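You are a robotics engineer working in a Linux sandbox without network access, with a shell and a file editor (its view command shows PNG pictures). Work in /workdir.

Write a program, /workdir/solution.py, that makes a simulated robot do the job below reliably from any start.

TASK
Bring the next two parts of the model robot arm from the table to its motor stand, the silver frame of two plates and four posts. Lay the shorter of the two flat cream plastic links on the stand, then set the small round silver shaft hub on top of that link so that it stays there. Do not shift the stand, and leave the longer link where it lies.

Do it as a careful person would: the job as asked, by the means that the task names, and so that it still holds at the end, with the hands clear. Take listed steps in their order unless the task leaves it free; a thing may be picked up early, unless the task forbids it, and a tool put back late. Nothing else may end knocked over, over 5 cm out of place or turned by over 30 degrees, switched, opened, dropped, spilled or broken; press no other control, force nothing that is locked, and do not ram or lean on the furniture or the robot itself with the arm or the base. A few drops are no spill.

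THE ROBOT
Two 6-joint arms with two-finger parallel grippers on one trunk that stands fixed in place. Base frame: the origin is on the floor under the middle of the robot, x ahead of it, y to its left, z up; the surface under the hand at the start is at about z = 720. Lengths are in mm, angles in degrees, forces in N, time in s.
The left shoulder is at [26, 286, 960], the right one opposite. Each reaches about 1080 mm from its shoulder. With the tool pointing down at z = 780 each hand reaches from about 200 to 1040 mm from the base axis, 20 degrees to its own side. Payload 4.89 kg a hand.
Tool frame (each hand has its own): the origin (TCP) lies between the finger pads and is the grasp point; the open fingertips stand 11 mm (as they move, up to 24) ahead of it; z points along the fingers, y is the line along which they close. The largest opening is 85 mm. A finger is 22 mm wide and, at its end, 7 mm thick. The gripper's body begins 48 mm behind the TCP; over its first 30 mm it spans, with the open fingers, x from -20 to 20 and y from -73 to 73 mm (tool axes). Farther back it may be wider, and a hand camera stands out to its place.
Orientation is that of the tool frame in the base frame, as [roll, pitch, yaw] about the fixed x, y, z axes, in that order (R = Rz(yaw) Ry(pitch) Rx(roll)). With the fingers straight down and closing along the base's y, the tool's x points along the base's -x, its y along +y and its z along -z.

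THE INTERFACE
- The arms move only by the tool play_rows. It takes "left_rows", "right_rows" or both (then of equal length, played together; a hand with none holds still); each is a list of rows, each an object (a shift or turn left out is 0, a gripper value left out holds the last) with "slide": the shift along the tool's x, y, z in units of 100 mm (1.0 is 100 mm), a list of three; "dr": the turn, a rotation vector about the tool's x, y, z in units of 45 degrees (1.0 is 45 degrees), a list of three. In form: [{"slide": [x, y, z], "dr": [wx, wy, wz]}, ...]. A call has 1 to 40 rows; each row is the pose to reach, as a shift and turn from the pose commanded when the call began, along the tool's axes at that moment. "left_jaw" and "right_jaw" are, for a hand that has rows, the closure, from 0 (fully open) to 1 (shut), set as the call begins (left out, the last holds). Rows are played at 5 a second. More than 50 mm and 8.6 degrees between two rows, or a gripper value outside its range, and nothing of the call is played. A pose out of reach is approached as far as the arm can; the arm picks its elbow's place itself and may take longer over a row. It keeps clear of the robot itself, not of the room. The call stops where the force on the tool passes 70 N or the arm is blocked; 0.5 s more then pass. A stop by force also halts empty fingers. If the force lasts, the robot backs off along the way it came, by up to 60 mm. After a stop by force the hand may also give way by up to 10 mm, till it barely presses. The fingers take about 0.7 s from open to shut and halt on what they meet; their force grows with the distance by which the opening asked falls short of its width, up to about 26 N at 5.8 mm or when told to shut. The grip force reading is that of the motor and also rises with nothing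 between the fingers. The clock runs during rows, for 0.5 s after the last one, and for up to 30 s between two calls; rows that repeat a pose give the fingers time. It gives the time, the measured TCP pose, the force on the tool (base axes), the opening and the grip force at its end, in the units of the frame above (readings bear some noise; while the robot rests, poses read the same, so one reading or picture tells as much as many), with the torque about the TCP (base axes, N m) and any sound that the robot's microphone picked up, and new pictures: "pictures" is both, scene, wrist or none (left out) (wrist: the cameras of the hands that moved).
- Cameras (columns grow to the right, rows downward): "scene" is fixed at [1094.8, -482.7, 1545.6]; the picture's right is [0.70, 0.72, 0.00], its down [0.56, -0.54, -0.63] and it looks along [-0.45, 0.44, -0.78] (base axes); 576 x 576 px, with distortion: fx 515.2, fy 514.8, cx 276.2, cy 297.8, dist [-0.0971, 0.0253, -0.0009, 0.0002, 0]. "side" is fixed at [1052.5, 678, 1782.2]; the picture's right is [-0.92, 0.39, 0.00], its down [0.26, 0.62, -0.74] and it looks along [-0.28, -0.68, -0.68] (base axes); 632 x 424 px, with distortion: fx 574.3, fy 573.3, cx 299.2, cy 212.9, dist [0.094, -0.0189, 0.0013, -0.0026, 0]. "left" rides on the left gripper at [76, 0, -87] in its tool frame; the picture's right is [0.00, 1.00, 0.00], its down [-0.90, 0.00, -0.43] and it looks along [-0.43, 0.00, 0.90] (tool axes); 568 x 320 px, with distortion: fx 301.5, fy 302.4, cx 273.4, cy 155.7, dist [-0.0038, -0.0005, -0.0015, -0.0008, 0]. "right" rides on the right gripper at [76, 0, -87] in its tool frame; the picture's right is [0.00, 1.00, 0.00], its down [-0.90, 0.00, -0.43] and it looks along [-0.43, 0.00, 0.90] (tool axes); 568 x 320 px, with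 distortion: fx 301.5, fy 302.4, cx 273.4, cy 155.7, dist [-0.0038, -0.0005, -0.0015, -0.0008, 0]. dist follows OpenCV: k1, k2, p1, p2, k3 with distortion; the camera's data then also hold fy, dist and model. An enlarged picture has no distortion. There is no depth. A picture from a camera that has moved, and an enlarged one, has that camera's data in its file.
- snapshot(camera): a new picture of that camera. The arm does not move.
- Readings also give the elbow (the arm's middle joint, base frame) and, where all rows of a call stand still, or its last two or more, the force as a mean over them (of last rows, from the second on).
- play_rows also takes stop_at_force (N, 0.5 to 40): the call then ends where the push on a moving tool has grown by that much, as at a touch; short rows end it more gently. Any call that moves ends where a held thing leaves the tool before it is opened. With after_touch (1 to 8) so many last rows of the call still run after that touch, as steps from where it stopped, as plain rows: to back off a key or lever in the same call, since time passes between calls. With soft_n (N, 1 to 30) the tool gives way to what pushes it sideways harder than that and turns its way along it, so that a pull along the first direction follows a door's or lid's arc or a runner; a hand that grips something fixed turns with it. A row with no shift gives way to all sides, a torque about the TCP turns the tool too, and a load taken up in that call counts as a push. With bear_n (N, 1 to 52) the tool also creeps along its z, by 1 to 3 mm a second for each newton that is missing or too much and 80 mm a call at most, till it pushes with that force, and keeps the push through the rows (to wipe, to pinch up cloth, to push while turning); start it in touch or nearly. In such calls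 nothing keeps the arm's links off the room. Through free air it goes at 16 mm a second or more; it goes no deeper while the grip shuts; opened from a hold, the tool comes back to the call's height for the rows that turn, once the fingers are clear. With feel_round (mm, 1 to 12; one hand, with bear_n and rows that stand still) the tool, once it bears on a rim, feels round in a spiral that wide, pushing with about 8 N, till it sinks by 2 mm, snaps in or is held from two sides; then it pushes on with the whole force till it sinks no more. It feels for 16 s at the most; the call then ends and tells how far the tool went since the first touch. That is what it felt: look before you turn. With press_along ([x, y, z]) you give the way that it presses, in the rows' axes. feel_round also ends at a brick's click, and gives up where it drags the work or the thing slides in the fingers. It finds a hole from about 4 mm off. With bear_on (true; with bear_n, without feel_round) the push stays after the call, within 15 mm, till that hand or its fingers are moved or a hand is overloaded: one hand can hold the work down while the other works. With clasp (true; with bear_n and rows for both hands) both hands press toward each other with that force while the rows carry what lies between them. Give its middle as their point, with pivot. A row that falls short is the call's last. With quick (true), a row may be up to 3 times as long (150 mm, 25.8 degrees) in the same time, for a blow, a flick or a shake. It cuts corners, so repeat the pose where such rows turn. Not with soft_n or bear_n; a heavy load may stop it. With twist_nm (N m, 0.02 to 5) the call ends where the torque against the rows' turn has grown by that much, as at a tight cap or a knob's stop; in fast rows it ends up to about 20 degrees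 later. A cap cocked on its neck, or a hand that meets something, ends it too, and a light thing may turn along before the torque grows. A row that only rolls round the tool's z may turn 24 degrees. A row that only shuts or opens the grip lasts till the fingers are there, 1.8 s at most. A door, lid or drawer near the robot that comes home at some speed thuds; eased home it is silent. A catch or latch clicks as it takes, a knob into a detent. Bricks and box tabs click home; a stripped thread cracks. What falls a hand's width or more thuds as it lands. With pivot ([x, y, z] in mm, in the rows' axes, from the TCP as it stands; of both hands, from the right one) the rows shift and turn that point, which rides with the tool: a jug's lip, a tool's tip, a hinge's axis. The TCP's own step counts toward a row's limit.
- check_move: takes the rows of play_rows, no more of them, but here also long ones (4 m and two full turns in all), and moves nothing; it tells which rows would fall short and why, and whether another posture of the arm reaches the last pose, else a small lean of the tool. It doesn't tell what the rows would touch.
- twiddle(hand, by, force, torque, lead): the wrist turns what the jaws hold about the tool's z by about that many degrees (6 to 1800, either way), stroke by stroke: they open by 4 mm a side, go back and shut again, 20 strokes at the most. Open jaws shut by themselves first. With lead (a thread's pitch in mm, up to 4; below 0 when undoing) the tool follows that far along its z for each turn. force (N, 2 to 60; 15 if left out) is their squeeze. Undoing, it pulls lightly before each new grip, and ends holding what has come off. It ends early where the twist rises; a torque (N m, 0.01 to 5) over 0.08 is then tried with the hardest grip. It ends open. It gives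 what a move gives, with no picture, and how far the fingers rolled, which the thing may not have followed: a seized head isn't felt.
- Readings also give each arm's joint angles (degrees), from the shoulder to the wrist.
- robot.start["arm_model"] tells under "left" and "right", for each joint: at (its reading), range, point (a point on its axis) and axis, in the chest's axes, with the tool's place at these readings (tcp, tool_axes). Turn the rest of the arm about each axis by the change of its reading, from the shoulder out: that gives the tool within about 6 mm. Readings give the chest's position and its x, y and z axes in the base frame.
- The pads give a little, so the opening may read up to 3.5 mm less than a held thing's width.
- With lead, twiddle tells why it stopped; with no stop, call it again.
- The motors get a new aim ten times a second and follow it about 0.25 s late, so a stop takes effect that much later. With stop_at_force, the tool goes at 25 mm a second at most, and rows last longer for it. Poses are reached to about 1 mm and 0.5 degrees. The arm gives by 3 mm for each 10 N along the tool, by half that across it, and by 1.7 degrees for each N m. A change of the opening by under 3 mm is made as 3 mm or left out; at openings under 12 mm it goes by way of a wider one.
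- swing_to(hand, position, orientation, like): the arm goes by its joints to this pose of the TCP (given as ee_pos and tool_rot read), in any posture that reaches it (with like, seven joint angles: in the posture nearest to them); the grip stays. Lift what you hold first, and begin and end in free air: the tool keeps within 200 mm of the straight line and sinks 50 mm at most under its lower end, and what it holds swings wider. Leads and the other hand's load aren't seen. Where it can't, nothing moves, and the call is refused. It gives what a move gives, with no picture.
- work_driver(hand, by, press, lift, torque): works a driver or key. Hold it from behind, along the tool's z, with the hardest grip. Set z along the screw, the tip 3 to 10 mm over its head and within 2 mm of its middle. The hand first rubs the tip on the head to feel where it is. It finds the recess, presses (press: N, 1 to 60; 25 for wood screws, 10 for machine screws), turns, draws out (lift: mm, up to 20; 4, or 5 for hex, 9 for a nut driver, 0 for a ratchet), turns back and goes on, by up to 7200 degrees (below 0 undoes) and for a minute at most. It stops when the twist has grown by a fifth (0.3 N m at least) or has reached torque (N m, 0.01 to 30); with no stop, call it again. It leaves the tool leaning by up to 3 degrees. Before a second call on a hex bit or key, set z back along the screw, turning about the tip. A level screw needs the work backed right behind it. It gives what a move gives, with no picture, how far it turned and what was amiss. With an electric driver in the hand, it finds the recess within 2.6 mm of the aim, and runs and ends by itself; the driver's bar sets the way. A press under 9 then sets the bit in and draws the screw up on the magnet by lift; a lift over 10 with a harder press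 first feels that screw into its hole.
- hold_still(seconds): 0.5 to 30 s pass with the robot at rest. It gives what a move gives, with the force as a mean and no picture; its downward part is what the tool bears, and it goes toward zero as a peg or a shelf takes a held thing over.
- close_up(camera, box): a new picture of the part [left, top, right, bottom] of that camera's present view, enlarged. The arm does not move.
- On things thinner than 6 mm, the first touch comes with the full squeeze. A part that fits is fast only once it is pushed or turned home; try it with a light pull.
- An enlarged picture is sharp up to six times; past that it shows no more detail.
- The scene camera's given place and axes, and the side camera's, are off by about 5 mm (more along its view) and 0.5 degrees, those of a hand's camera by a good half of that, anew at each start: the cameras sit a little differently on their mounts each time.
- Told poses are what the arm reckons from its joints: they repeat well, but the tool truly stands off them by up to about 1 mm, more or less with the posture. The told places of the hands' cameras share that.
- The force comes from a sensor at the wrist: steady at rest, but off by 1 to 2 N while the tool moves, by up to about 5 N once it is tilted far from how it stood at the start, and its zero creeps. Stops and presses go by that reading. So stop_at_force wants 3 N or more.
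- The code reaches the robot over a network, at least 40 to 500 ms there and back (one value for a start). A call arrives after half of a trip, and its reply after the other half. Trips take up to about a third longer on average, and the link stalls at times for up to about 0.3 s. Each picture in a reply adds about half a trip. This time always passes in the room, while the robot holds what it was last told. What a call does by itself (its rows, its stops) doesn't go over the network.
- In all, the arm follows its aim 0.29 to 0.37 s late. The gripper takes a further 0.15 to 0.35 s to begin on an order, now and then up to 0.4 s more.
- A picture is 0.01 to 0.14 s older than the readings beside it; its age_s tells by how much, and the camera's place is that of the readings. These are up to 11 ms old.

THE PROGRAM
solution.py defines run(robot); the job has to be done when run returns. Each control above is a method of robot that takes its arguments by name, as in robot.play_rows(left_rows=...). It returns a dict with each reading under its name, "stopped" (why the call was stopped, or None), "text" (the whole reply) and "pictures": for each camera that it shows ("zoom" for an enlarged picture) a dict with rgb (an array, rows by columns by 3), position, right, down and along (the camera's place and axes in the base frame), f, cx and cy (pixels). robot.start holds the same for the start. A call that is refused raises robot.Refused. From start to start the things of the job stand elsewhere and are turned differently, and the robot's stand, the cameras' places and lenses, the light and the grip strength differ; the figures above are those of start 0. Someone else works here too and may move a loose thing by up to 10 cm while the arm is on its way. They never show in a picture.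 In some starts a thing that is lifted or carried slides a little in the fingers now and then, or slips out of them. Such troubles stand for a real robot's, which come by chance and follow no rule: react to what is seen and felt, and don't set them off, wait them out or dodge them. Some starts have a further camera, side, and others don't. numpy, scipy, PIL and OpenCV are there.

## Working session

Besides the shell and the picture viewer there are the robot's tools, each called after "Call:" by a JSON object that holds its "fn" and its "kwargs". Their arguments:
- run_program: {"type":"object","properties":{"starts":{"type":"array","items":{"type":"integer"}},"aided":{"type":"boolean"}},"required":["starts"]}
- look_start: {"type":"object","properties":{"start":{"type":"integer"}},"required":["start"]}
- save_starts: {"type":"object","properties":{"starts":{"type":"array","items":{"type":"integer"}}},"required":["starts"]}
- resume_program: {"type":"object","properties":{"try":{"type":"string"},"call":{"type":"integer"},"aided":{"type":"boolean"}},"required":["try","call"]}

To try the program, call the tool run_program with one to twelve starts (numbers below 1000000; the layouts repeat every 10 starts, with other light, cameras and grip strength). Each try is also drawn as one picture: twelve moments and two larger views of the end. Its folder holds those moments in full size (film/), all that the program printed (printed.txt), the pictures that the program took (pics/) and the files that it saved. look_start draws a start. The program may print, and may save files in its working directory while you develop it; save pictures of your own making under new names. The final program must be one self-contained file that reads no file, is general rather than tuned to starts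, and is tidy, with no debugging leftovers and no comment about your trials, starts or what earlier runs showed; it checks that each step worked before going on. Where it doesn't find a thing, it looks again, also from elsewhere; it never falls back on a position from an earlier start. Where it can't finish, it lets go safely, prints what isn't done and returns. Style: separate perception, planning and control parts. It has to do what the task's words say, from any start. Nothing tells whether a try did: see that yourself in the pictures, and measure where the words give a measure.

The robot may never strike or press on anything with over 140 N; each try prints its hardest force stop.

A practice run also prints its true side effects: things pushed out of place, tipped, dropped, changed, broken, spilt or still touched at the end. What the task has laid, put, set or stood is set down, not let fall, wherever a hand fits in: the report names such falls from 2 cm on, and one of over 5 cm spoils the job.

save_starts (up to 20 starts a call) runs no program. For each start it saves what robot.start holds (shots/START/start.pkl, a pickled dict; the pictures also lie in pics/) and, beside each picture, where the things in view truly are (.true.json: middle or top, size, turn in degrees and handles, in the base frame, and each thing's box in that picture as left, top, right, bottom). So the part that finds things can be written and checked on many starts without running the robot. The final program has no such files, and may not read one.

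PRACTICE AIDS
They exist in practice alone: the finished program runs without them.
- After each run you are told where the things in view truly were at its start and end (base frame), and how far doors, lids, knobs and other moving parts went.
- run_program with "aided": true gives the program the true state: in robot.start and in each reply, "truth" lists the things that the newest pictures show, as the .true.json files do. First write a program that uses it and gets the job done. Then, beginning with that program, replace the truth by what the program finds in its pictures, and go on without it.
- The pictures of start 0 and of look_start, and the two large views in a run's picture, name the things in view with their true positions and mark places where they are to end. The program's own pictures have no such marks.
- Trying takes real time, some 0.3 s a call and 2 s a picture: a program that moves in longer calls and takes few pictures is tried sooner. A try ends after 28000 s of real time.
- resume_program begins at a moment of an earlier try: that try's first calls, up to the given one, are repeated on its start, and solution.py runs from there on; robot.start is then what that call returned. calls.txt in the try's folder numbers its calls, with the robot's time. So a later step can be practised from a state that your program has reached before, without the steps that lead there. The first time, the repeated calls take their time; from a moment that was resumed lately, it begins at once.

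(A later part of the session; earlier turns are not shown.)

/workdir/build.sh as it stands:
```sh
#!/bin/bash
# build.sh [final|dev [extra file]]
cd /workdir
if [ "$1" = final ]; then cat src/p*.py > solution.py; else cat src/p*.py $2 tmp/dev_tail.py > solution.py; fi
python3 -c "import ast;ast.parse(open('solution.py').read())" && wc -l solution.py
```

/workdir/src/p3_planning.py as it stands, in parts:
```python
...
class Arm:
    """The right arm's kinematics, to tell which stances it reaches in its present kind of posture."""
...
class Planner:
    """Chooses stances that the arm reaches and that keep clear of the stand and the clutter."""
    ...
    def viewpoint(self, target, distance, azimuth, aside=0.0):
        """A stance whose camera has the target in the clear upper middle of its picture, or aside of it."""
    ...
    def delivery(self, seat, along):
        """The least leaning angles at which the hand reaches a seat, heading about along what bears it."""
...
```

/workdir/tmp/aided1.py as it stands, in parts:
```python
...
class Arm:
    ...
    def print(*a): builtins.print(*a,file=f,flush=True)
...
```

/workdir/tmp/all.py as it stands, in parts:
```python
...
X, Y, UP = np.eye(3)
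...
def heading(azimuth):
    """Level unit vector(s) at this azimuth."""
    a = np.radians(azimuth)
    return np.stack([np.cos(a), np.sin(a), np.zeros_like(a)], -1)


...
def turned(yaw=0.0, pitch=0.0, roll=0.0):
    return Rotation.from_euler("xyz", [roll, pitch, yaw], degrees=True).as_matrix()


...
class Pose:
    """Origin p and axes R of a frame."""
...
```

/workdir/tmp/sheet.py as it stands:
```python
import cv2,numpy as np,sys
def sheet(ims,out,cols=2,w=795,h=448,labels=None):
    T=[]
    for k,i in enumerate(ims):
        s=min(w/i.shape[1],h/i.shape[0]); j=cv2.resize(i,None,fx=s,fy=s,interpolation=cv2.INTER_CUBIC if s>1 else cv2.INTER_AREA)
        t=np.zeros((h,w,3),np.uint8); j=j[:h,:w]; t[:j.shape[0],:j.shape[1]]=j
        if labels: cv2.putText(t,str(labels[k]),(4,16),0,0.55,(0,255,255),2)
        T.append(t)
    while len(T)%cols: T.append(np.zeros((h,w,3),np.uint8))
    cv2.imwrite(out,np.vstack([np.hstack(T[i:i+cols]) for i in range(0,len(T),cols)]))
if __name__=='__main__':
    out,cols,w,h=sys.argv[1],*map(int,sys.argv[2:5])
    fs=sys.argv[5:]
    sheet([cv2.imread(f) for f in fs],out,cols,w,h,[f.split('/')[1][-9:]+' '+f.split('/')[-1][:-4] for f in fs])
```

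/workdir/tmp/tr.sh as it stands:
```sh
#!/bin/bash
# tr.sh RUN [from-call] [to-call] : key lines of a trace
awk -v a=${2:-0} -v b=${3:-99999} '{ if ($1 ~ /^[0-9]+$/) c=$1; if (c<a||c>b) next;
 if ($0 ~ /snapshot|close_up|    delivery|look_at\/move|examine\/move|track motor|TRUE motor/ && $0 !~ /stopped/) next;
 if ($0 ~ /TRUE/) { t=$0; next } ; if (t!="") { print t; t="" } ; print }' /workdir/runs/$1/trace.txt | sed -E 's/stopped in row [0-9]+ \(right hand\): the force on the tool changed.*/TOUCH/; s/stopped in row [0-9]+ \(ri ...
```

Call:
{"fn": "run_program", "kwargs": {"starts": [100,101,102,103,104,105,106,107,108,109]}}

```text
start 100: the program ran to its end; ended at 146 s after 76 calls; force stops 0; side effects: none; picture: runs/020_start100/film.png
truly, at the start (base frame, mm): short link middle [653.0, -132.0, 728.0], turned -164.0 degrees; motor stand middle [997.0, -146.0, 799.0], turned -98.0 degrees; shaft hub middle [622.0, 30.0, 726.0], turned 55.0 degrees; left outlet box switch middle [776.0, 162.0, 750.0], turned to 10.0 degrees (shut -10.0, open 10.0); power supply plug middle [775.0, 98.0, 757.0], turned -90.0 degrees; power supply cord middle [749.0, 53.0, 735.0]; long link middle [600.0, -421.0, 728.0], turned -90.0 degrees; printed wheel middle [772.0, -252.0, 760.0], turned to 0.0 degrees (shut 0.0, open 360.0); speed knob middle [759.0, -118.0, 752.0], turned to 0.0 degrees (shut 0.0, open 270.0)
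truly, at the end (base frame, mm): short link middle [996.0, -149.0, 887.0], turned 65.0 degrees; motor stand middle [997.0, -146.0, 799.0], turned -98.0 degrees; shaft hub middle [982.0, -178.0, 902.0], turned 61.0 degrees; printed wheel middle [772.0, -252.0, 760.0], turned to 0.0 degrees (shut 0.0, open 360.0); speed knob middle [759.0, -118.0, 752.0], turned to 0.0 degrees (shut 0.0, open 270.0); motor test rig middle [772.0, -180.0, 751.0], turned -90.0 degrees; long link middle [600.0, -421.0, 728.0], turned -90.0 degrees; direction switch middle [789.0, -125.0, 756.0], turned to -0.0 degrees (shut -25.0, open 25.0); test probe middle [754.0, -360.0, 726.0], turned -90.0 degrees; USB plug middle [848.0, -198.0, 752.0], turned -96.0 degrees; wire connector middle [980.0, -230.0, 881.0], turned -102.0 degrees; black meter lead middle [840.0, -160.0, 732.0]
truly, parts that move: left outlet box switch turns from -10 (shut) to 10 (open) degrees: 10 at the start, 10 to 10 on the way, 10 at the end; printed wheel turns from 0 (shut) to 360 (open) degrees: 0 at the start, 0 to 0 on the way, 0 at the end; speed knob turns from 0 (shut) to 270 (open) degrees: 0 at the start, 0 to 0 on the way, 0 at the end; meter dial turns from 0 (shut) to 270 (open) degrees: 0 at the start, 0 to 0 on the way, 0 at the end; space bar slides from 0 (shut) to 2 (open) mm: -0 at the start, -0 to -0 on the way, -0 at the end; direction switch turns from -25 (shut) to 25 (open) degrees: -0 at the start, -0 to -0 on the way, -0 at the end; test button slides from 0 (shut) to 2 (open) mm: -0 at the start, -0 to -0 on the way, -0 at the end; voltage trimmer turns from 0 (shut) to 240 (open) degrees: 120 at the start, 120 to 120 on the way, 120 at the end
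Done: the short link lies on the stand and the shaft hub stands on it.

start 101: the program ran to its end; ended at 187 s after 113 calls; force stops 0; side effects: none; picture: runs/020_start101/film.png
truly, at the start (base frame, mm): short link middle [552.0, 68.0, 728.0], turned -61.0 degrees; motor stand middle [997.0, -46.0, 799.0], turned -98.0 degrees; shaft hub middle [515.0, -59.0, 726.0], turned 30.0 degrees; long link middle [600.0, -321.0, 728.0], turned -90.0 degrees; left outlet box switch middle [776.0, 262.0, 750.0], turned to 10.0 degrees (shut -10.0, open 10.0); power supply plug middle [775.0, 198.0, 757.0], turned -90.0 degrees; printed wheel middle [772.0, -152.0, 760.0], turned to 0.0 degrees (shut 0.0, open 360.0); power supply cord middle [749.0, 153.0, 735.0]; test probe middle [754.0, -260.0, 726.0], turned -90.0 degrees; motor test rig middle [772.0, -80.0, 751.0], turned -90.0 degrees; speed knob middle [759.0, -18.0, 752.0], turned to 0.0 degrees (shut 0.0, open 270.0); direction switch middle [789.0, -25.0, 756.0], turned to -0.0 degrees (shut -25.0, open 25.0); USB plug middle [848.0, -98.0, 752.0], turned -96.0 degrees
truly, at the end (base frame, mm): short link middle [994.0, -51.0, 887.0], turned -119.0 degrees; motor stand middle [997.0, -46.0, 799.0], turned -98.0 degrees; shaft hub middle [1010.0, -22.0, 902.0], turned -31.0 degrees; long link middle [600.0, -321.0, 728.0], turned -90.0 degrees; printed wheel middle [772.0, -152.0, 760.0], turned to 0.0 degrees (shut 0.0, open 360.0); test probe middle [754.0, -260.0, 726.0], turned -90.0 degrees; motor test rig middle [772.0, -80.0, 751.0], turned -90.0 degrees; speed knob middle [759.0, -18.0, 752.0], turned to 0.0 degrees (shut 0.0, open 270.0); USB cable middle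 [862.0, -229.0, 735.0]
truly, parts that move: left outlet box switch turns from -10 (shut) to 10 (open) degrees: 10 at the start, 10 to 10 on the way, 10 at the end; printed wheel turns from 0 (shut) to 360 (open) degrees: 0 at the start, 0 to 0 on the way, 0 at the end; speed knob turns from 0 (shut) to 270 (open) degrees: 0 at the start, 0 to 0 on the way, 0 at the end; direction switch turns from -25 (shut) to 25 (open) degrees: -0 at the start, -0 to -0 on the way, -0 at the end; space bar slides from 0 (shut) to 2 (open) mm: -0 at the start, -0 to -0 on the way, -0 at the end; meter dial turns from 0 (shut) to 270 (open) degrees: 0 at the start, 0 to 0 on the way, 0 at the end; enter key slides from 0 (shut) to 2 (open) mm: -0 at the start, -0 to -0 on the way, -0 at the end; test button slides from 0 (shut) to 2 (open) mm: -0 at the start, -0 to -0 on the way, -0 at the end
Trying again: the part slipped out of the fingers.
Done: the short link lies on the stand and the shaft hub stands on it.

start 102: the program ran to its end; ended at 143 s after 76 calls; force stops 0; side effects: none; picture: runs/020_start102/film.png
truly, at the start (base frame, mm): short link middle [533.0, -6.0, 728.0], turned 67.0 degrees; motor stand middle [997.0, -96.0, 799.0], turned -98.0 degrees; shaft hub middle [646.0, 2.0, 726.0], turned -69.0 degrees; long link middle [600.0, -371.0, 728.0], turned -90.0 degrees; power supply plug middle [775.0, 148.0, 757.0], turned -90.0 degrees; printed wheel middle [772.0, -202.0, 760.0], turned to 0.0 degrees (shut 0.0, open 360.0); power supply cord middle [749.0, 103.0, 735.0]; left outlet box switch middle [776.0, 212.0, 750.0], turned to 10.0 degrees (shut -10.0, open 10.0); test probe middle [754.0, -310.0, 726.0], turned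 -90.0 degrees; motor test rig middle [772.0, -130.0, 751.0], turned -90.0 degrees; speed knob middle [759.0, -68.0, 752.0], turned to 0.0 degrees (shut 0.0, open 270.0); motor return lead middle [798.0, 34.0, 726.0]; USB plug middle [848.0, -148.0, 752.0], turned -96.0 degrees; USB cable middle [862.0, -279.0, 735.0]; black meter lead middle [840.0, -110.0, 732.0]; motor lead middle [827.0, 21.0, 726.0]
truly, at the end (base frame, mm): short link middle [999.0, -92.0, 887.0], turned 58.0 degrees; motor stand middle [997.0, -96.0, 799.0], turned -98.0 degrees; shaft hub middle [981.0, -120.0, 902.0], turned -70.0 degrees; printed wheel middle [772.0, -202.0, 760.0], turned to 0.0 degrees (shut 0.0, open 360.0); long link middle [600.0, -371.0, 728.0], turned -90.0 degrees; test probe middle [754.0, -310.0, 726.0], turned -90.0 degrees; motor test rig middle [772.0, -130.0, 751.0], turned -90.0 degrees; speed knob middle [759.0, -68.0, 752.0], turned to 0.0 degrees (shut 0.0, open 270.0); direction switch middle [789.0, -75.0, 756.0], turned to -0.0 degrees (shut -25.0, open 25.0); USB plug middle [848.0, -148.0, 752.0], turned -96.0 degrees; wire connector middle [980.0, -180.0, 881.0], turned -102.0 degrees; USB cable middle [862.0, -279.0, 735.0]
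truly, parts that move: printed wheel turns from 0 (shut) to 360 (open) degrees: 0 at the start, 0 to 0 on the way, 0 at the end; left outlet box switch turns from -10 (shut) to 10 (open) degrees: 10 at the start, 10 to 10 on the way, 10 at the end; speed knob turns from 0 (shut) to 270 (open) degrees: 0 at the start, 0 to 0 on the way, 0 at the end; meter dial turns from 0 (shut) to 270 (open) degrees: 0 at the start, 0 to 0 on the way, 0 at the end; space bar slides from 0 (shut) to 2 (open) mm: -0 at the start, -0 to -0 on the way, -0 at the end; direction switch turns from -25 (shut) to 25 (open) degrees: -0 at the start, -0 to -0 on the way, -0 at the end; test button slides from 0 (shut) to 2 (open) mm: -0 at the start, -0 to -0 on the way, -0 at the end; voltage trimmer turns from 0 (shut) to 240 (open) degrees: 120 at the start, 120 to 120 on the way, 120 at the end
Done: the short link lies on the stand and the shaft hub stands on it.

start 103: the program ran to its end; ended at 189 s after 92 calls; force stops 0; side effects: none; picture: runs/020_start103/film.png
truly, at the start (base frame, mm): short link middle [457.0, -64.0, 728.0], turned 107.0 degrees; motor stand middle [947.0, -146.0, 799.0], turned -98.0 degrees; shaft hub middle [459.0, 134.0, 726.0], turned 92.0 degrees; printed wheel middle [722.0, -252.0, 760.0], turned to 0.0 degrees (shut 0.0, open 360.0); wire connector middle [930.0, -230.0, 881.0], turned -102.0 degrees; direction switch middle [739.0, -125.0, 756.0], turned to -0.0 degrees (shut -25.0, open 25.0); speed knob middle [709.0, -118.0, 752.0], turned to 0.0 degrees (shut 0.0, open 270.0); motor test rig middle [722.0, -180.0, 751.0], turned -90.0 degrees; left outlet box switch middle [726.0, 162.0, 750.0], turned to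 10.0 degrees (shut -10.0, open 10.0); power supply plug middle [725.0, 98.0, 757.0], turned -90.0 degrees; USB plug middle [798.0, -198.0, 752.0], turned -96.0 degrees; black meter lead middle [790.0, -160.0, 732.0]; power supply cord middle [699.0, 53.0, 735.0]; test probe middle [704.0, -360.0, 726.0], turned -90.0 degrees; USB cable middle [812.0, -329.0, 735.0]; link wire middle [818.0, -139.0, 731.0], turned -96.0 degrees
truly, at the end (base frame, mm): short link middle [949.0, -140.0, 887.0], turned 79.0 degrees; motor stand middle [947.0, -146.0, 799.0], turned -98.0 degrees; shaft hub middle [943.0, -173.0, 902.0], turned 26.0 degrees; printed wheel middle [722.0, -252.0, 760.0], turned to 0.0 degrees (shut 0.0, open 360.0); speed knob middle [709.0, -118.0, 752.0], turned to 0.0 degrees (shut 0.0, open 270.0); motor test rig middle [722.0, -180.0, 751.0], turned -90.0 degrees; direction switch middle [739.0, -125.0, 756.0], turned to -0.0 degrees (shut -25.0, open 25.0); wire connector middle [930.0, -230.0, 881.0], turned -102.0 degrees; USB plug middle [798.0, -198.0, 752.0], turned -96.0 degrees; test probe middle [704.0, -360.0, 726.0], turned -90.0 degrees; long link middle [550.0, -421.0, 728.0], turned -90.0 degrees; black meter lead middle [790.0, -160.0, 732.0]; USB cable middle [812.0, -329.0, 735.0]; link wire middle [818.0, -139.0, 731.0], turned -96.0 degrees; link wire middle [823.0, -144.0, 731.0], turned -96.0 degrees; link wire middle [827.0, -149.0, 731.0], turned -96.0 degrees
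truly, parts that move: printed wheel turns from 0 (shut) to 360 (open) degrees: 0 at the start, 0 to 0 on the way, 0 at the end; direction switch turns from -25 (shut) to 25 (open) degrees: -0 at the start, -0 to -0 on the way, -0 at the end; speed knob turns from 0 (shut) to 270 (open) degrees: 0 at the start, 0 to 0 on the way, 0 at the end; left outlet box switch turns from -10 (shut) to 10 (open) degrees: 10 at the start, 10 to 10 on the way, 10 at the end; meter dial turns from 0 (shut) to 270 (open) degrees: 0 at the start, 0 to 0 on the way, 0 at the end; space bar slides from 0 (shut) to 2 (open) mm: -0 at the start, -0 to -0 on the way, -0 at the end; test button slides from 0 (shut) to 2 (open) mm: -0 at the start, -0 to -0 on the way, -0 at the end; voltage trimmer turns from 0 (shut) to 240 (open) degrees: 120 at the start, 120 to 120 on the way, 120 at the end
Done: the short link lies on the stand and the shaft hub stands on it.

start 104: the program ran to its end; ended at 150 s after 76 calls; force stops 0; side effects: none; picture: runs/020_start104/film.png
truly, at the start (base frame, mm): short link middle [573.0, -263.0, 728.0], turned 141.0 degrees; motor stand middle [997.0, -146.0, 799.0], turned -98.0 degrees; shaft hub middle [619.0, -167.0, 726.0], turned 2.0 degrees; long link middle [600.0, -421.0, 728.0], turned -90.0 degrees; test probe middle [754.0, -360.0, 726.0], turned -90.0 degrees; power supply plug middle [775.0, 98.0, 757.0], turned -90.0 degrees; power supply cord middle [749.0, 53.0, 735.0]; printed wheel middle [772.0, -252.0, 760.0], turned to 0.0 degrees (shut 0.0, open 360.0); red meter lead middle [840.0, -515.0, 726.0]; speed knob middle [759.0, -118.0, 752.0], turned to 0.0 degrees (shut 0.0, open 270.0); left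 outlet box switch middle [776.0, 162.0, 750.0], turned to 10.0 degrees (shut -10.0, open 10.0); direction switch middle [789.0, -125.0, 756.0], turned to -0.0 degrees (shut -25.0, open 25.0); motor return lead middle [798.0, -16.0, 726.0]; USB cable middle [862.0, -329.0, 735.0]; insulated screwdriver middle [744.0, -733.0, 726.0], turned 180.0 degrees; motor test rig middle [772.0, -180.0, 751.0], turned -90.0 degrees
truly, at the end (base frame, mm): short link middle [999.0, -144.0, 887.0], turned 65.0 degrees; motor stand middle [997.0, -146.0, 799.0], turned -98.0 degrees; shaft hub middle [985.0, -174.0, 902.0], turned -4.0 degrees; printed wheel middle [772.0, -252.0, 760.0], turned to 0.0 degrees (shut 0.0, open 360.0); speed knob middle [759.0, -118.0, 752.0], turned to 0.0 degrees (shut 0.0, open 270.0); motor test rig middle [772.0, -180.0, 751.0], turned -90.0 degrees; long link middle [600.0, -421.0, 728.0], turned -90.0 degrees; direction switch middle [789.0, -125.0, 756.0], turned to -0.0 degrees (shut -25.0, open 25.0); test probe middle [754.0, -360.0, 726.0], turned -90.0 degrees; USB plug middle [848.0, -198.0, 752.0], turned -96.0 degrees; wire connector middle [980.0, -230.0, 881.0], turned -102.0 degrees; black meter lead middle [840.0, -160.0, 732.0]
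truly, parts that move: printed wheel turns from 0 (shut) to 360 (open) degrees: 0 at the start, 0 to 0 on the way, 0 at the end; speed knob turns from 0 (shut) to 270 (open) degrees: 0 at the start, 0 to 0 on the way, 0 at the end; left outlet box switch turns from -10 (shut) to 10 (open) degrees: 10 at the start, 10 to 10 on the way, 10 at the end; direction switch turns from -25 (shut) to 25 (open) degrees: -0 at the start, -0 to -0 on the way, -0 at the end; meter dial turns from 0 (shut) to 270 (open) degrees: 0 at the start, 0 to 0 on the way, 0 at the end; space bar slides from 0 (shut) to 2 (open) mm: -0 at the start, -0 to -0 on the way, -0 at the end; test button slides from 0 (shut) to 2 (open) mm: -0 at the start, -0 to -0 on the way, -0 at the end; voltage trimmer turns from 0 (shut) to 240 (open) degrees: 120 at the start, 120 to 120 on the way, 120 at the end
Done: the short link lies on the stand and the shaft hub stands on it.

start 105: the program ran to its end; ended at 141 s after 76 calls; force stops 0; side effects: none; picture: runs/020_start105/film.png
truly, at the start (base frame, mm): short link middle [601.0, -144.0, 728.0], turned -127.0 degrees; motor stand middle [1047.0, -146.0, 799.0], turned -98.0 degrees; shaft hub middle [707.0, -13.0, 726.0], turned -149.0 degrees; long link middle [650.0, -421.0, 728.0], turned -90.0 degrees; left outlet box switch middle [826.0, 162.0, 750.0], turned to 10.0 degrees (shut -10.0, open 10.0); power supply plug middle [825.0, 98.0, 757.0], turned -90.0 degrees; test probe middle [804.0, -360.0, 726.0], turned -90.0 degrees; printed wheel middle [822.0, -252.0, 760.0], turned to 0.0 degrees (shut 0.0, open 360.0); power supply cord middle [799.0, 53.0, 735.0]; motor test rig middle [822.0, -180.0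, 751.0], turned -90.0 degrees
truly, at the end (base frame, mm): short link middle [1044.0, -150.0, 887.0], turned -130.0 degrees; motor stand middle [1047.0, -146.0, 799.0], turned -98.0 degrees; shaft hub middle [1065.0, -125.0, 902.0], turned -160.0 degrees; printed wheel middle [822.0, -252.0, 760.0], turned to 0.0 degrees (shut 0.0, open 360.0); long link middle [650.0, -421.0, 728.0], turned -90.0 degrees; speed knob middle [809.0, -118.0, 752.0], turned to 0.0 degrees (shut 0.0, open 270.0); motor test rig middle [822.0, -180.0, 751.0], turned -90.0 degrees; direction switch middle [839.0, -125.0, 756.0], turned to -0.0 degrees (shut -25.0, open 25.0); test probe middle [804.0, -360.0, 726.0], turned -90.0 degrees
truly, parts that move: left outlet box switch turns from -10 (shut) to 10 (open) degrees: 10 at the start, 10 to 10 on the way, 10 at the end; printed wheel turns from 0 (shut) to 360 (open) degrees: 0 at the start, 0 to 0 on the way, 0 at the end; meter dial turns from 0 (shut) to 270 (open) degrees: 0 at the start, 0 to 0 on the way, 0 at the end; direction switch turns from -25 (shut) to 25 (open) degrees: -0 at the start, -0 to -0 on the way, -0 at the end; speed knob turns from 0 (shut) to 270 (open) degrees: 0 at the start, 0 to 0 on the way, 0 at the end; test button slides from 0 (shut) to 2 (open) mm: -0 at the start, -0 to -0 on the way, -0 at the end; voltage trimmer turns from 0 (shut) to 240 (open) degrees: 120 at the start, 120 to 120 on the way, 120 at the end; tweezers leg turns from 0 (shut) to 4 (open) degrees: -0 at the start, -0 to -0 on the way, -0 at the end
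Done: the short link lies on the stand and the shaft hub stands on it.

start 106: the program ran to its end; ended at 127 s after 76 calls; force stops 0; side effects: none; picture: runs/020_start106/film.png
truly, at the start (base frame, mm): short link middle [629.0, -202.0, 728.0], turned -58.0 degrees; motor stand middle [997.0, -96.0, 799.0], turned -98.0 degrees; shaft hub middle [562.0, 63.0, 726.0], turned -109.0 degrees; long link middle [600.0, -371.0, 728.0], turned -90.0 degrees; printed wheel middle [772.0, -202.0, 760.0], turned to 0.0 degrees (shut 0.0, open 360.0); test probe middle [754.0, -310.0, 726.0], turned -90.0 degrees; motor test rig middle [772.0, -130.0, 751.0], turned -90.0 degrees; speed knob middle [759.0, -68.0, 752.0], turned to 0.0 degrees (shut 0.0, open 270.0); direction switch middle [789.0, -75.0, 756.0], turned to -0.0 degrees (shut -25.0, open 25.0); USB plug middle [848.0, -148.0, 752.0], turned -96.0 degrees; USB cable middle [862.0, -279.0, 735.0]; black meter lead middle [840.0, -110.0, 732.0]; wire connector middle [980.0, -180.0, 881.0], turned -102.0 degrees; red meter lead middle [840.0, -465.0, 726.0]; power supply plug middle [775.0, 148.0, 757.0], turned -90.0 degrees; meter dial middle [940.0, -296.0, 755.0], turned to 0.0 degrees (shut 0.0, open 270.0)
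truly, at the end (base frame, mm): short link middle [995.0, -100.0, 887.0], turned -120.0 degrees; motor stand middle [997.0, -96.0, 799.0], turned -98.0 degrees; shaft hub middle [1011.0, -72.0, 902.0], turned -129.0 degrees; printed wheel middle [772.0, -202.0, 760.0], turned to 0.0 degrees (shut 0.0, open 360.0); long link middle [600.0, -371.0, 728.0], turned -90.0 degrees; test probe middle [754.0, -310.0, 726.0], turned -90.0 degrees; motor test rig middle [772.0, -130.0, 751.0], turned -90.0 degrees; speed knob middle [759.0, -68.0, 752.0], turned to 0.0 degrees (shut 0.0, open 270.0); direction switch middle [789.0, -75.0, 756.0], turned to -0.0 degrees (shut -25.0, open 25.0); USB plug middle [848.0, -148.0, 752.0], turned -96.0 degrees; wire connector middle [980.0, -180.0, 881.0], turned -102.0 degrees; USB cable middle [862.0, -279.0, 735.0]
truly, parts that move: printed wheel turns from 0 (shut) to 360 (open) degrees: 0 at the start, 0 to 0 on the way, 0 at the end; speed knob turns from 0 (shut) to 270 (open) degrees: 0 at the start, 0 to 0 on the way, 0 at the end; direction switch turns from -25 (shut) to 25 (open) degrees: -0 at the start, -0 to -0 on the way, -0 at the end; meter dial turns from 0 (shut) to 270 (open) degrees: 0 at the start, 0 to 0 on the way, 0 at the end; space bar slides from 0 (shut) to 2 (open) mm: -0 at the start, -0 to -0 on the way, -0 at the end; test button slides from 0 (shut) to 2 (open) mm: -0 at the start, -0 to -0 on the way, -0 at the end; left outlet box switch turns from -10 (shut) to 10 (open) degrees: 10 at the start, 10 to 10 on the way, 10 at the end; voltage trimmer turns from 0 (shut) to 240 (open) degrees: 120 at the start, 120 to 120 on the way, 120 at the end
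Done: the short link lies on the stand and the shaft hub stands on it.

start 107: the program ran to its end; ended at 136 s after 76 calls; force stops 0; side effects: none; picture: runs/020_start107/film.png
truly, at the start (base frame, mm): short link middle [603.0, -87.0, 728.0], turned 63.0 degrees; motor stand middle [997.0, -146.0, 799.0], turned -98.0 degrees; shaft hub middle [652.0, 26.0, 726.0], turned -79.0 degrees; long link middle [600.0, -421.0, 728.0], turned -90.0 degrees; printed wheel middle [772.0, -252.0, 760.0], turned to 0.0 degrees (shut 0.0, open 360.0); test probe middle [754.0, -360.0, 726.0], turned -90.0 degrees; motor test rig middle [772.0, -180.0, 751.0], turned -90.0 degrees; speed knob middle [759.0, -118.0, 752.0], turned to 0.0 degrees (shut 0.0, open 270.0); direction switch middle [789.0, -125.0, 756.0], turned to -0.0 degrees (shut -25.0, open 25.0); power supply plug middle [775.0, 98.0, 757.0], turned -90.0 degrees; left outlet box switch middle [776.0, 162.0, 750.0], turned to 10.0 degrees (shut -10.0, open 10.0); USB plug middle [848.0, -198.0, 752.0], turned -96.0 degrees; power supply cord middle [749.0, 53.0, 735.0]; black meter lead middle [840.0, -160.0, 732.0]; USB cable middle [862.0, -329.0, 735.0]
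truly, at the end (base frame, mm): short link middle [998.0, -144.0, 887.0], turned 65.0 degrees; motor stand middle [997.0, -146.0, 799.0], turned -98.0 degrees; shaft hub middle [985.0, -172.0, 902.0], turned -79.0 degrees; printed wheel middle [772.0, -252.0, 760.0], turned to 0.0 degrees (shut 0.0, open 360.0); speed knob middle [759.0, -118.0, 752.0], turned to 0.0 degrees (shut 0.0, open 270.0); motor test rig middle [772.0, -180.0, 751.0], turned -90.0 degrees; long link middle [600.0, -421.0, 728.0], turned -90.0 degrees; direction switch middle [789.0, -125.0, 756.0], turned to -0.0 degrees (shut -25.0, open 25.0); test probe middle [754.0, -360.0, 726.0], turned -90.0 degrees; USB plug middle [848.0, -198.0, 752.0], turned -96.0 degrees; wire connector middle [980.0, -230.0, 881.0], turned -102.0 degrees; black meter lead middle [840.0, -160.0, 732.0]
truly, parts that move: printed wheel turns from 0 (shut) to 360 (open) degrees: 0 at the start, 0 to 0 on the way, 0 at the end; speed knob turns from 0 (shut) to 270 (open) degrees: 0 at the start, 0 to 0 on the way, 0 at the end; direction switch turns from -25 (shut) to 25 (open) degrees: -0 at the start, -0 to -0 on the way, -0 at the end; left outlet box switch turns from -10 (shut) to 10 (open) degrees: 10 at the start, 10 to 10 on the way, 10 at the end; meter dial turns from 0 (shut) to 270 (open) degrees: 0 at the start, 0 to 0 on the way, 0 at the end; space bar slides from 0 (shut) to 2 (open) mm: -0 at the start, -0 to -0 on the way, -0 at the end; test button slides from 0 (shut) to 2 (open) mm: -0 at the start, -0 to -0 on the way, -0 at the end; voltage trimmer turns from 0 (shut) to 240 (open) degrees: 120 at the start, 120 to 120 on the way, 120 at the end
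Done: the short link lies on the stand and the shaft hub stands on it.

start 108: the program ran to its end; ended at 125 s after 76 calls; force stops 0; side effects: none; picture: runs/020_start108/film.png
truly, at the start (base frame, mm): short link middle [624.0, -209.0, 728.0], turned 52.0 degrees; motor stand middle [997.0, -146.0, 799.0], turned -98.0 degrees; shaft hub middle [517.0, -12.0, 726.0], turned 30.0 degrees; long link middle [600.0, -421.0, 728.0], turned -90.0 degrees; power supply plug middle [775.0, 98.0, 757.0], turned -90.0 degrees; left outlet box switch middle [776.0, 162.0, 750.0], turned to 10.0 degrees (shut -10.0, open 10.0); test probe middle [754.0, -360.0, 726.0], turned -90.0 degrees; power supply cord middle [749.0, 53.0, 735.0]; printed wheel middle [772.0, -252.0, 760.0], turned to 0.0 degrees (shut 0.0, open 360.0); motor return lead middle [798.0, -16.0, 726.0]; red meter lead middle [840.0, -515.0, 726.0]; motor test rig middle [772.0, -180.0, 751.0], turned -90.0 degrees; USB cable middle [862.0, -329.0, 735.0]
truly, at the end (base frame, mm): short link middle [998.0, -144.0, 887.0], turned 65.0 degrees; motor stand middle [997.0, -146.0, 799.0], turned -98.0 degrees; shaft hub middle [985.0, -174.0, 902.0], turned 41.0 degrees; printed wheel middle [772.0, -252.0, 760.0], turned to 0.0 degrees (shut 0.0, open 360.0); speed knob middle [759.0, -118.0, 752.0], turned to 0.0 degrees (shut 0.0, open 270.0); motor test rig middle [772.0, -180.0, 751.0], turned -90.0 degrees; long link middle [600.0, -421.0, 728.0], turned -90.0 degrees; direction switch middle [789.0, -125.0, 756.0], turned to -0.0 degrees (shut -25.0, open 25.0); test probe middle [754.0, -360.0, 726.0], turned -90.0 degrees; USB plug middle [848.0, -197.0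, 752.0], turned -96.0 degrees; wire connector middle [980.0, -230.0, 881.0], turned -102.0 degrees; black meter lead middle [840.0, -160.0, 732.0]
truly, parts that move: left outlet box switch turns from -10 (shut) to 10 (open) degrees: 10 at the start, 10 to 10 on the way, 10 at the end; printed wheel turns from 0 (shut) to 360 (open) degrees: 0 at the start, 0 to 0 on the way, 0 at the end; meter dial turns from 0 (shut) to 270 (open) degrees: 0 at the start, 0 to 0 on the way, 0 at the end; space bar slides from 0 (shut) to 2 (open) mm: -0 at the start, -0 to -0 on the way, -0 at the end; speed knob turns from 0 (shut) to 270 (open) degrees: 0 at the start, 0 to 0 on the way, 0 at the end; direction switch turns from -25 (shut) to 25 (open) degrees: -0 at the start, -0 to -0 on the way, -0 at the end; test button slides from 0 (shut) to 2 (open) mm: -0 at the start, -0 to -0 on the way, -0 at the end; voltage trimmer turns from 0 (shut) to 240 (open) degrees: 120 at the start, 120 to 120 on the way, 120 at the end
Done: the short link lies on the stand and the shaft hub stands on it.

start 109: the program ran to its end; ended at 157 s after 76 calls; force stops 0; side effects: none; picture: runs/020_start109/film.png
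truly, at the start (base frame, mm): short link middle [572.0, -133.0, 728.0], turned 103.0 degrees; motor stand middle [997.0, -96.0, 799.0], turned -98.0 degrees; shaft hub middle [654.0, 129.0, 726.0], turned 23.0 degrees; power supply plug middle [775.0, 148.0, 757.0], turned -90.0 degrees; power supply cord middle [749.0, 103.0, 735.0]; left outlet box switch middle [776.0, 212.0, 750.0], turned to 10.0 degrees (shut -10.0, open 10.0); printed wheel middle [772.0, -202.0, 760.0], turned to 0.0 degrees (shut 0.0, open 360.0); long link middle [600.0, -371.0, 728.0], turned -90.0 degrees; test probe middle [754.0, -310.0, 726.0], turned -90.0 degrees; motor return lead middle [798.0, 34.0, 726.0]; speed knob middle [759.0, -68.0, 752.0], turned to 0.0 degrees (shut 0.0, open 270.0); motor test rig middle [772.0, -130.0, 751.0], turned -90.0 degrees; direction switch middle [789.0, -75.0, 756.0], turned to -0.0 degrees (shut -25.0, open 25.0); motor lead middle [827.0, 21.0, 726.0]; wire connector middle [980.0, -180.0, 881.0], turned -102.0 degrees; USB plug middle [848.0, -148.0, 752.0], turned -96.0 degrees
truly, at the end (base frame, mm): short link middle [998.0, -92.0, 887.0], turned 64.0 degrees; motor stand middle [997.0, -96.0, 799.0], turned -98.0 degrees; shaft hub middle [983.0, -122.0, 902.0], turned -91.0 degrees; printed wheel middle [772.0, -202.0, 760.0], turned to 0.0 degrees (shut 0.0, open 360.0); long link middle [600.0, -371.0, 728.0], turned -90.0 degrees; test probe middle [754.0, -310.0, 726.0], turned -90.0 degrees; motor test rig middle [772.0, -130.0, 751.0], turned -90.0 degrees; speed knob middle [759.0, -68.0, 752.0], turned to 0.0 degrees (shut 0.0, open 270.0); direction switch middle [789.0, -75.0, 756.0], turned to -0.0 degrees (shut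 -25.0, open 25.0); USB plug middle [848.0, -148.0, 752.0], turned -96.0 degrees; wire connector middle [980.0, -180.0, 881.0], turned -102.0 degrees; USB cable middle [862.0, -279.0, 735.0]
truly, parts that move: left outlet box switch turns from -10 (shut) to 10 (open) degrees: 10 at the start, 10 to 10 on the way, 10 at the end; printed wheel turns from 0 (shut) to 360 (open) degrees: 0 at the start, 0 to 0 on the way, 0 at the end; speed knob turns from 0 (shut) to 270 (open) degrees: 0 at the start, 0 to 0 on the way, 0 at the end; direction switch turns from -25 (shut) to 25 (open) degrees: -0 at the start, -0 to -0 on the way, -0 at the end; meter dial turns from 0 (shut) to 270 (open) degrees: 0 at the start, 0 to 0 on the way, 0 at the end; space bar slides from 0 (shut) to 2 (open) mm: -0 at the start, -0 to -0 on the way, -0 at the end; test button slides from 0 (shut) to 2 (open) mm: -0 at the start, -0 to -0 on the way, -0 at the end; voltage trimmer turns from 0 (shut) to 240 (open) degrees: 120 at the start, 120 to 120 on the way, 120 at the end
Done: the short link lies on the stand and the shaft hub stands on it.
```

```bash
cd /workdir && cp -r src src_v3 && tmp/tr.sh 020_start101 | grep -E "check_load|LEFT|RECOVERED|landings|recognise|grasp" | cut -c1-150
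```

```text
 recognise link [552.1 68.5 720. ] y-61 t0.0 s0.76 w0.72
 grasp deliver w38 az119 lean40 cant-0 sink4.1
38 62.6 pick/rise/move [553.2 64.2 770.2] 119 39 0 w 27.2 corner 744.6 LEFT
 recover RECOVERED from the part slipped out of the fingers
 landings [526. 100. 736.]
 recognise link [550.5 70.6 720. ] y-58 t0.0 s0.80 w0.75
 grasp deliver w38 az122 lean40 cant-0 sink4.1
 check_load True [549.5 69.7 744. ] y-58 t0.4
 check_load True [980.2 -74.9 895.1] y-119 t1.7
 recognise link [994.9 -50.4 879. ] y-119 t0.0 s0.74 w0.67
 recognise hub [515.4 -58.8 720. ] y-14 t0.0 s0.63 w0.59
 grasp deliver w19 az110 lean45 cant-0 sink3.6
 check_load True [514.2 -58.6 745.2] y-11 t0.1
 check_load True [973.8 -77.9 914.6] y-71 t0.1
 recognise hub [1010.9 -22.2 896. ] y-7 t0.0 s0.61 w0.58
```

View /workdir/runs/020_start101/film.png

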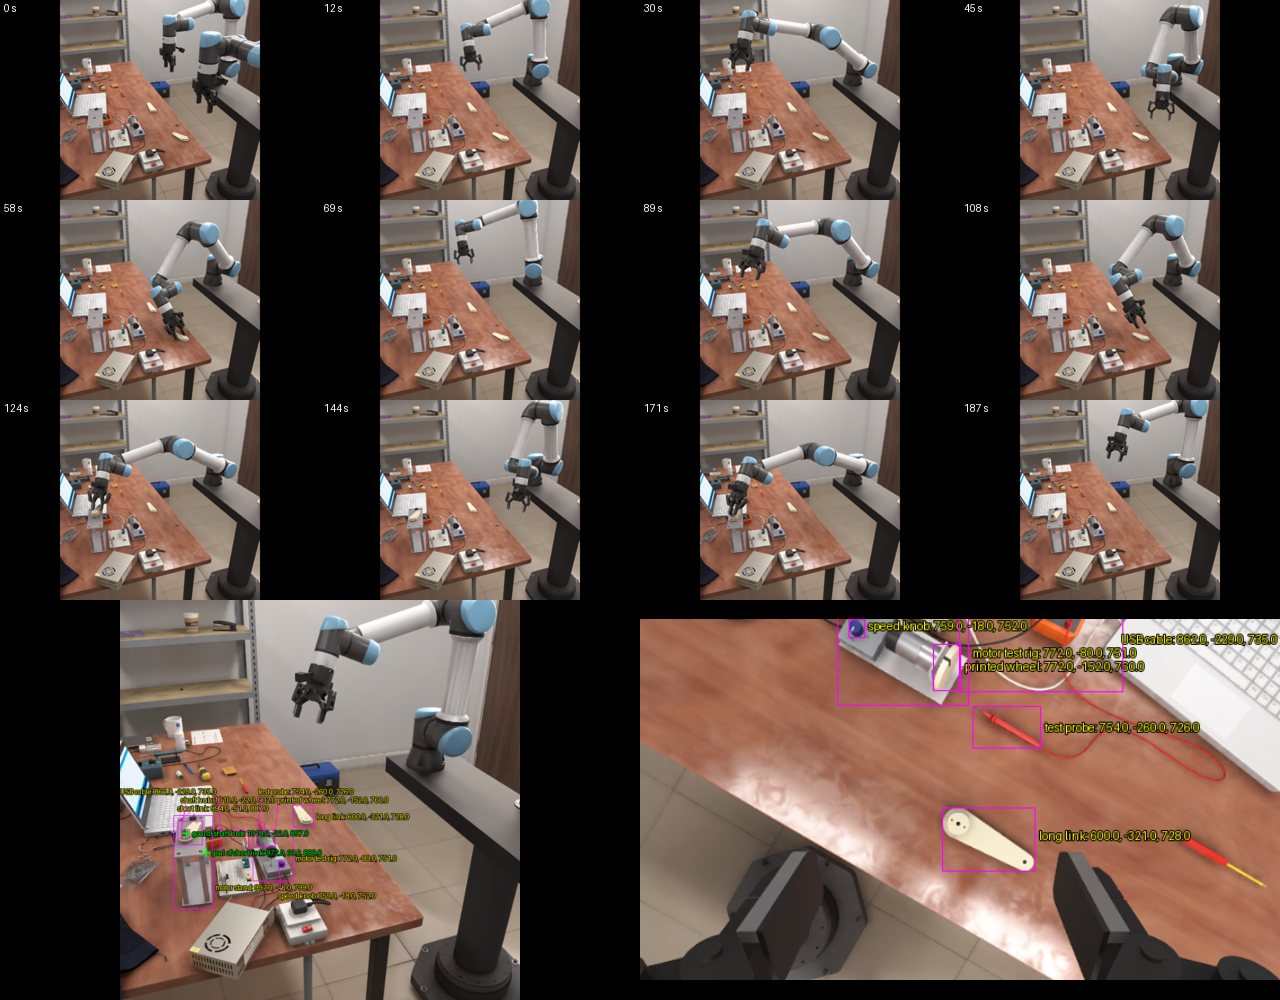

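```bash
cd /workdir && ls runs/020_start101/film | tail -5; python3 -c "
from PIL import Image
im=Image.open('runs/020_start101/film.png').crop((120,770,420,930)); im.resize((1200,640),Image.LANCZOS).save('tmp/a.png')"; grep -o '"[^"]*goal[^"]*"[^}]*}' -r shots/*/pics/000_scene.true.json | head -5
```

```text
07_108s.png
08_124s.png
09_144s.png
10_171s.png
11_187s.png
```

View /workdir/tmp/a.png

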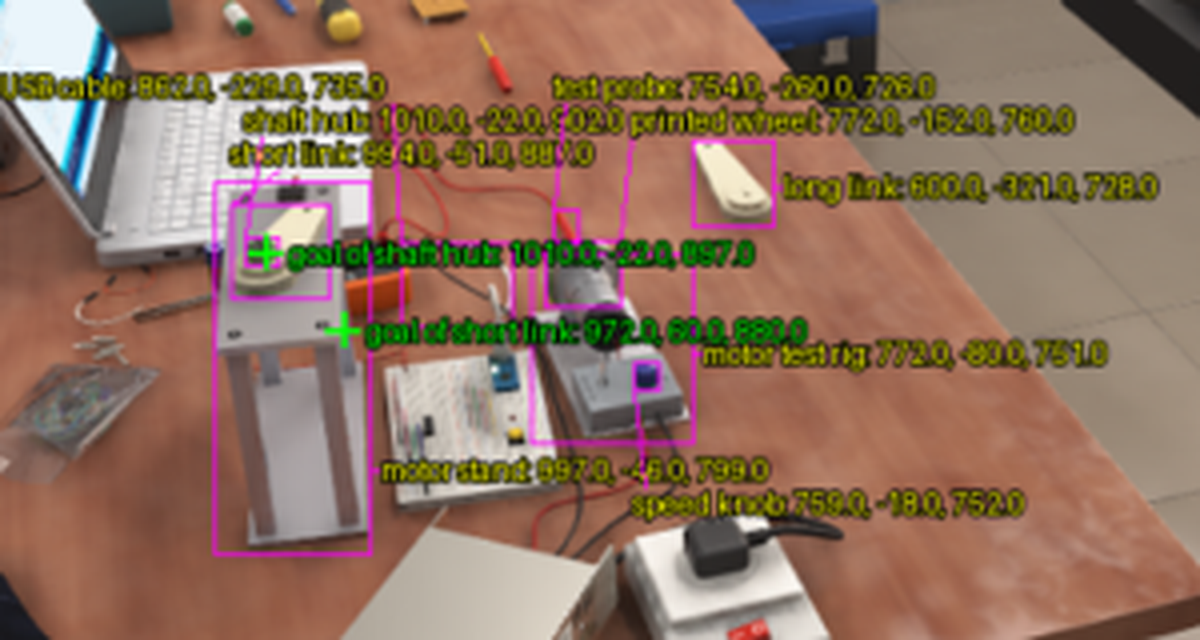

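```bash
cd /workdir && cat > tmp/t30.py <<'EOF'
exec(open('/workdir/tmp/common.py').read())
st=pickle.load(open(sorted(glob.glob('/workdir/shots/*/start.pkl'))[0],'rb'))
P=Planner(Arm(st))
for x in (897,947,997,1047,1097):
    out=[]
    for y in (-296,-246,-196,-146,-96,-46,4,54,104):
        P.stand=Pose(np.array([x,y,879.]),turned(-98))
        d=P.delivery(P.stand.p,-98)
        if d is None: out.append('   --   '); continue
        near=P.delivery(P.stand.p+17*UP-28*heading(d.azimuth),d.azimuth); far=P.delivery(P.stand.p+17*UP+28*heading(d.azimuth),d.azimuth)
        v=P.viewpoint(P.stand.p,250.,d.azimuth); e=[P.viewpoint(P.stand.p,225.,d.azimuth,a) for a in (95,-95)]
        out.append('%3d/%2d%s%s%s'%(d.azimuth,d.lean,'n' if near else '-','f' if far else '-','v' if v and all(e) else '-'))
    print(x,' '.join(out))
EOF
python3 tmp/t30.py
for r in runs/0*; do [ -f $r/trace.txt ] && grep -q "left the\|held thing" $r/trace.txt && awk -v r=$r '/pick\/grip/{t=$2; w=$0} /held thing/{ if (last!=t) {match($0,/\[[^]]*\]/); p=substr($0,RSTART,RLENGTH); match(w,/\[[^]]*\]/); q=substr(w,RSTART,RLENGTH); match(w,/w [0-9.]+/); print r, $3, $2-t, q, p, substr(w,RSTART,RLENGTH)}; last=t}' $r/trace.txt; done | sed 's/runs\///; s/  */ /g' | cut -c1-130
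```

```text
897  80/25nfv  80/25nfv  80/25nfv  80/25nfv  80/25nfv  80/25nfv  80/25nfv  65/25nfv  60/30nfv
947  80/25nfv  80/25nfv  80/25nfv  80/25nfv  70/25nfv  60/25nfv  60/30nfv  65/40nfv  60/45nfv
997  65/30nfv  65/30nfv  60/30nfv  65/35nfv  60/35nfv  60/40nfv  65/50nfv  60/55nfv  40/55n-v
1047  45/35nfv  50/40nfv  55/45nfv  50/45nfv  45/45nfv  50/55n-v  40/60n-v    --       --   
1097  35/50nfv  35/50nfv  35/55n-v  35/60n-v    --       --       --       --       --   
008_start21 bring/deliver/move 4.8 [554.3 61.8 744.4] [613. 41.9 779.1] w 37.9
008_start21 pick/rise/move 1.4 [578.1 65.7 744.1] [577.8 65.4 768.9] w 38.4
008_start21 bring/deliver/move 3.4 [578.8 98.2 743.5] [609.5 86.8 843.3] w 43.9
008_start21 bring/deliver/move 4.6 [625.5 32.8 744.3] [734.9 -4.4 861.5] w 37.9
008_start28 bring/deliver/move 3.1 [ 618.3 -215.9 745.6] [ 694. -208.4 845.1] w 38.4
009_start28 test/bring/patched 1.9 [ 640.2 -152.9 744.5] [ 640.1 -153.1 779.1] w 43.5
009_start30 test/bring/patched 2.7 [706.4 -55. 745.4] [707.4 -54.7 845.4] w 31.2
011_start30 patched/deliver/move 2 [ 656.3 -177.1 743.6] [ 656.2 -176.9 778.7] w 44.0
012_start42 bring/deliver/move 1.8 [528.8 -15.5 744.6] [528.7 -15.2 772.3] w 38.7
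012_start42 bring/deliver/move 2.7 [529.8 -16.8 744.6] [630.3 -42.6 794.3] w 38.7
012_start46 bring/deliver/move 5.8 [ 631.4 -204.4 746. ] [ 789.4 -170.8 938.1] w 38.9
012_start49 pick/rise/move 1.3 [ 580.5 -169.5 744.7] [ 579.6 -169.7 769.7] w 43.9
013_start33 bring/turn_over/move 5.7 [679.3 -21.3 741.9] [564.6 -35.5 783.6] w 43.6
013_start35 test/bring/patched 3.7 [ 595.5 -148.3 744. ] [ 692.4 -156. 799.3] w 38.1
013_start35 test/bring/patched 3.3 [ 694.9 -154.7 744. ] [ 727.2 -157.3 847.6] w 38.1
013_start38 bring/put_aside/move 3.1 [ 698. -216.8 763. ] [ 697.8 -216.9 847.9] w 31.2
018_start52 pick/rise/move 1.3 [535.4 -22.9 744.9] [535.8 -22.9 769.5] w 38.9
019_start63 test/bring/patched 3.6 [589.7 -49.7 745. ] [693.1 -87.7 851.7] w 38.1
019_start63 bring/put_aside/move 4.9 [ 661.5 -104.6 757.6] [589. -69. 775.2] w 31.5
019_start63 patched/deliver/move 2.8 [632.5 -84.7 744.9] [632.7 -85. 814.1] w 39.9
020_start101 pick/rise/move 1.3 [553. 64.5 744.8] [553.2 64.2 770.2] w 38.4
```

```bash
cd /workdir && for s in 100 101 102 103 104 105 106 107 108 109; do grep -E "recognise" runs/020_start$s/trace.txt | awk '{printf "%s | ", $0}' | sed -E 's/ +/ /g; s/recognise //g; s/\([0-9.]+s\)//g; s/short |shaft //g; s/ t0.0//g' | cut -c1-230; echo; done; ./build.sh final; awk 'length>120{print FILENAME": "FNR": "length}' solution.py; python3 -m pyflakes solution.py 2>&1 | head; python3 -m pycodestyle --max-line-length=120 solution.py 2>&1 | head -3
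python3 - <<'EOF'
import ast,re
s=open('/workdir/solution.py').read(); t=ast.parse(s)
names=[n.name for n in ast.walk(t) if isinstance(n,(ast.FunctionDef,ast.ClassDef))]+[x.id for n in t.body if isinstance(n,ast.Assign) for tt in n.targets for x in ast.walk(tt) if isinstance(x,ast.Name)]
print([n for n in names if len(re.findall(r'\b'+n+r'\b',s))<2])
print(sorted([(n.end_lineno-n.lineno+1,n.name) for n in ast.walk(t) if isinstance(n,ast.FunctionDef)])[-8:])
print([n.name for n in ast.walk(t) if isinstance(n,(ast.FunctionDef,ast.ClassDef)) and not ast.get_docstring(n) and n.name!='__init__'])
EOF
```

```text
 link [ 653.5 -131.5 720. ] y-164 s0.73 w0.65  | link [ 996.4 -148. 879. ] y65 s0.68 w0.63  | hub [622.8 30. 720. ] y-1 s0.65 w0.58  | hub [ 982.4 -177.5 896. ] y-1 s0.48 w0.38  | 

 link [552.1 68.5 720. ] y-61 s0.76 w0.72  | link [550.5 70.6 720. ] y-58 s0.80 w0.75  | link [994.9 -50.4 879. ] y-119 s0.74 w0.67  | hub [515.4 -58.8 720. ] y-14 s0.63 w0.59  | hub [1010.9 -22.2 896. ] y-7 s0.61 w0.58  | 

 link [531.9 -4.9 720. ] y67 s0.79 w0.76  | link [998.6 -90.5 879. ] y58 s0.74 w0.68  | hub [645.1 2.8 720. ] y-2 s0.61 w0.56  | hub [ 980.9 -118.8 896. ] y-9 s0.55 w0.48  | 

 link [457.6 -64.4 720. ] y107 s0.75 w0.72  | link [588. -46. 720.] y91 s0.75 w0.69  | link [ 948.7 -140.3 879. ] y79 s0.75 w0.70  | hub [459.7 133.8 720. ] y-2 s0.63 w0.56  | hub [ 942.9 -172.8 896. ] y-2 s0.58 w0.54  | 

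 link [ 573.4 -262.2 720. ] y142 s0.80 w0.78  | link [ 999.4 -143.5 879. ] y65 s0.71 w0.66  | hub [ 619.4 -167.5 720. ] y-0 s0.64 w0.61  | hub [ 985.6 -173.8 896. ] y-3 s0.57 w0.55  | 

 link [ 601.1 -144.2 720. ] y-127 s0.74 w0.66  | link [1044.1 -151.1 879. ] y-130 s0.71 w0.67  | hub [707.1 -14.3 720. ] y2 s0.67 w0.59  | hub [1065.1 -126.1 896. ] y-2 s0.57 w0.54  | 

 link [ 628.9 -203.1 720. ] y-58 s0.80 w0.76  | link [ 994.2 -101.2 879. ] y-120 s0.72 w0.68  | hub [562. 61.8 720. ] y-10 s0.64 w0.62  | hub [1010.8 -72.6 896. ] y-7 s0.62 w0.58  | 

 link [602.9 -86.7 720. ] y63 s0.50 w0.42  | link [ 997.8 -143.9 879. ] y65 s0.48 w0.39  | hub [652.5 25.8 720. ] y-8 s0.66 w0.64  | hub [ 984.4 -172.9 896. ] y-3 s0.45 w0.42  | 

 link [ 624.4 -209.8 720. ] y52 s0.78 w0.73  | link [ 997.6 -144.5 879. ] y65 s0.67 w0.59  | hub [517.1 -13. 720. ] y-3 s0.63 w0.62  | hub [ 984.5 -174.8 896. ] y-7 s0.59 w0.55  | 

 link [ 572. -132. 720.] y103 s0.80 w0.77  | link [998.5 -90.9 879. ] y65 s0.73 w0.69  | hub [654.3 129.2 720. ] y-2 s0.64 w0.62  | hub [ 983.8 -121.3 896. ] y-3 s0.63 w0.58  | 

1422 solution.py
solution.py: 569: 121
solution.py: 1008: 121
solution.py: 1255: 123
python3.13: No module named pyflakes
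python3.13: No module named pycodestyle
['__call__', '__matmul__']
[(18, 'edge_matches'), (18, 'look_over_stand'), (21, 'bring'), (21, 'edge_points'), (21, 'fit'), (21, 'outline_matches'), (23, 'grasp_options'), (25, 'pick')]
['azimuth_of', 'wrap', 'unit', 'turned', 'level_distance', 'at_height', 'around', 'link_shape', 'hub_shape', 'stand_shape', 'mean_match', 'lowest_of_load', 'tool_pose', 'row', 'park_left_arm', 'Job', 'needed', 'run', '__call__', '__matmul__', 'inverse', 'shifted', 'yaw', 'upright', 'hide', 'project', 'pixels_per_mm', 'sample', 'colours', 'sees', 'field', 'point', 'points', 'add', 'hole', 'line', 'lowest', 'has_colour', 'outlines', 'measure', 'cells', 'at', 'of', 'R', 'pose', 'shifted', 'at_least', 'steps_to', 'bearing', 'reaches', 'filling', 'opening', 'grasp_options', 'tool', 'stance', 'opening', 'move', 'rise', 'grip', 'release', 'view', 'look', 'do', 'go', 'find', 'part_on_stand', 'bring', 'pick', 'deliver', 'spare_place', 'put_aside', 'withdraw', 'ranked', 'places', 'passing_height', 'stances_for', 'stances_for', 'guesses', 'guesses']
```

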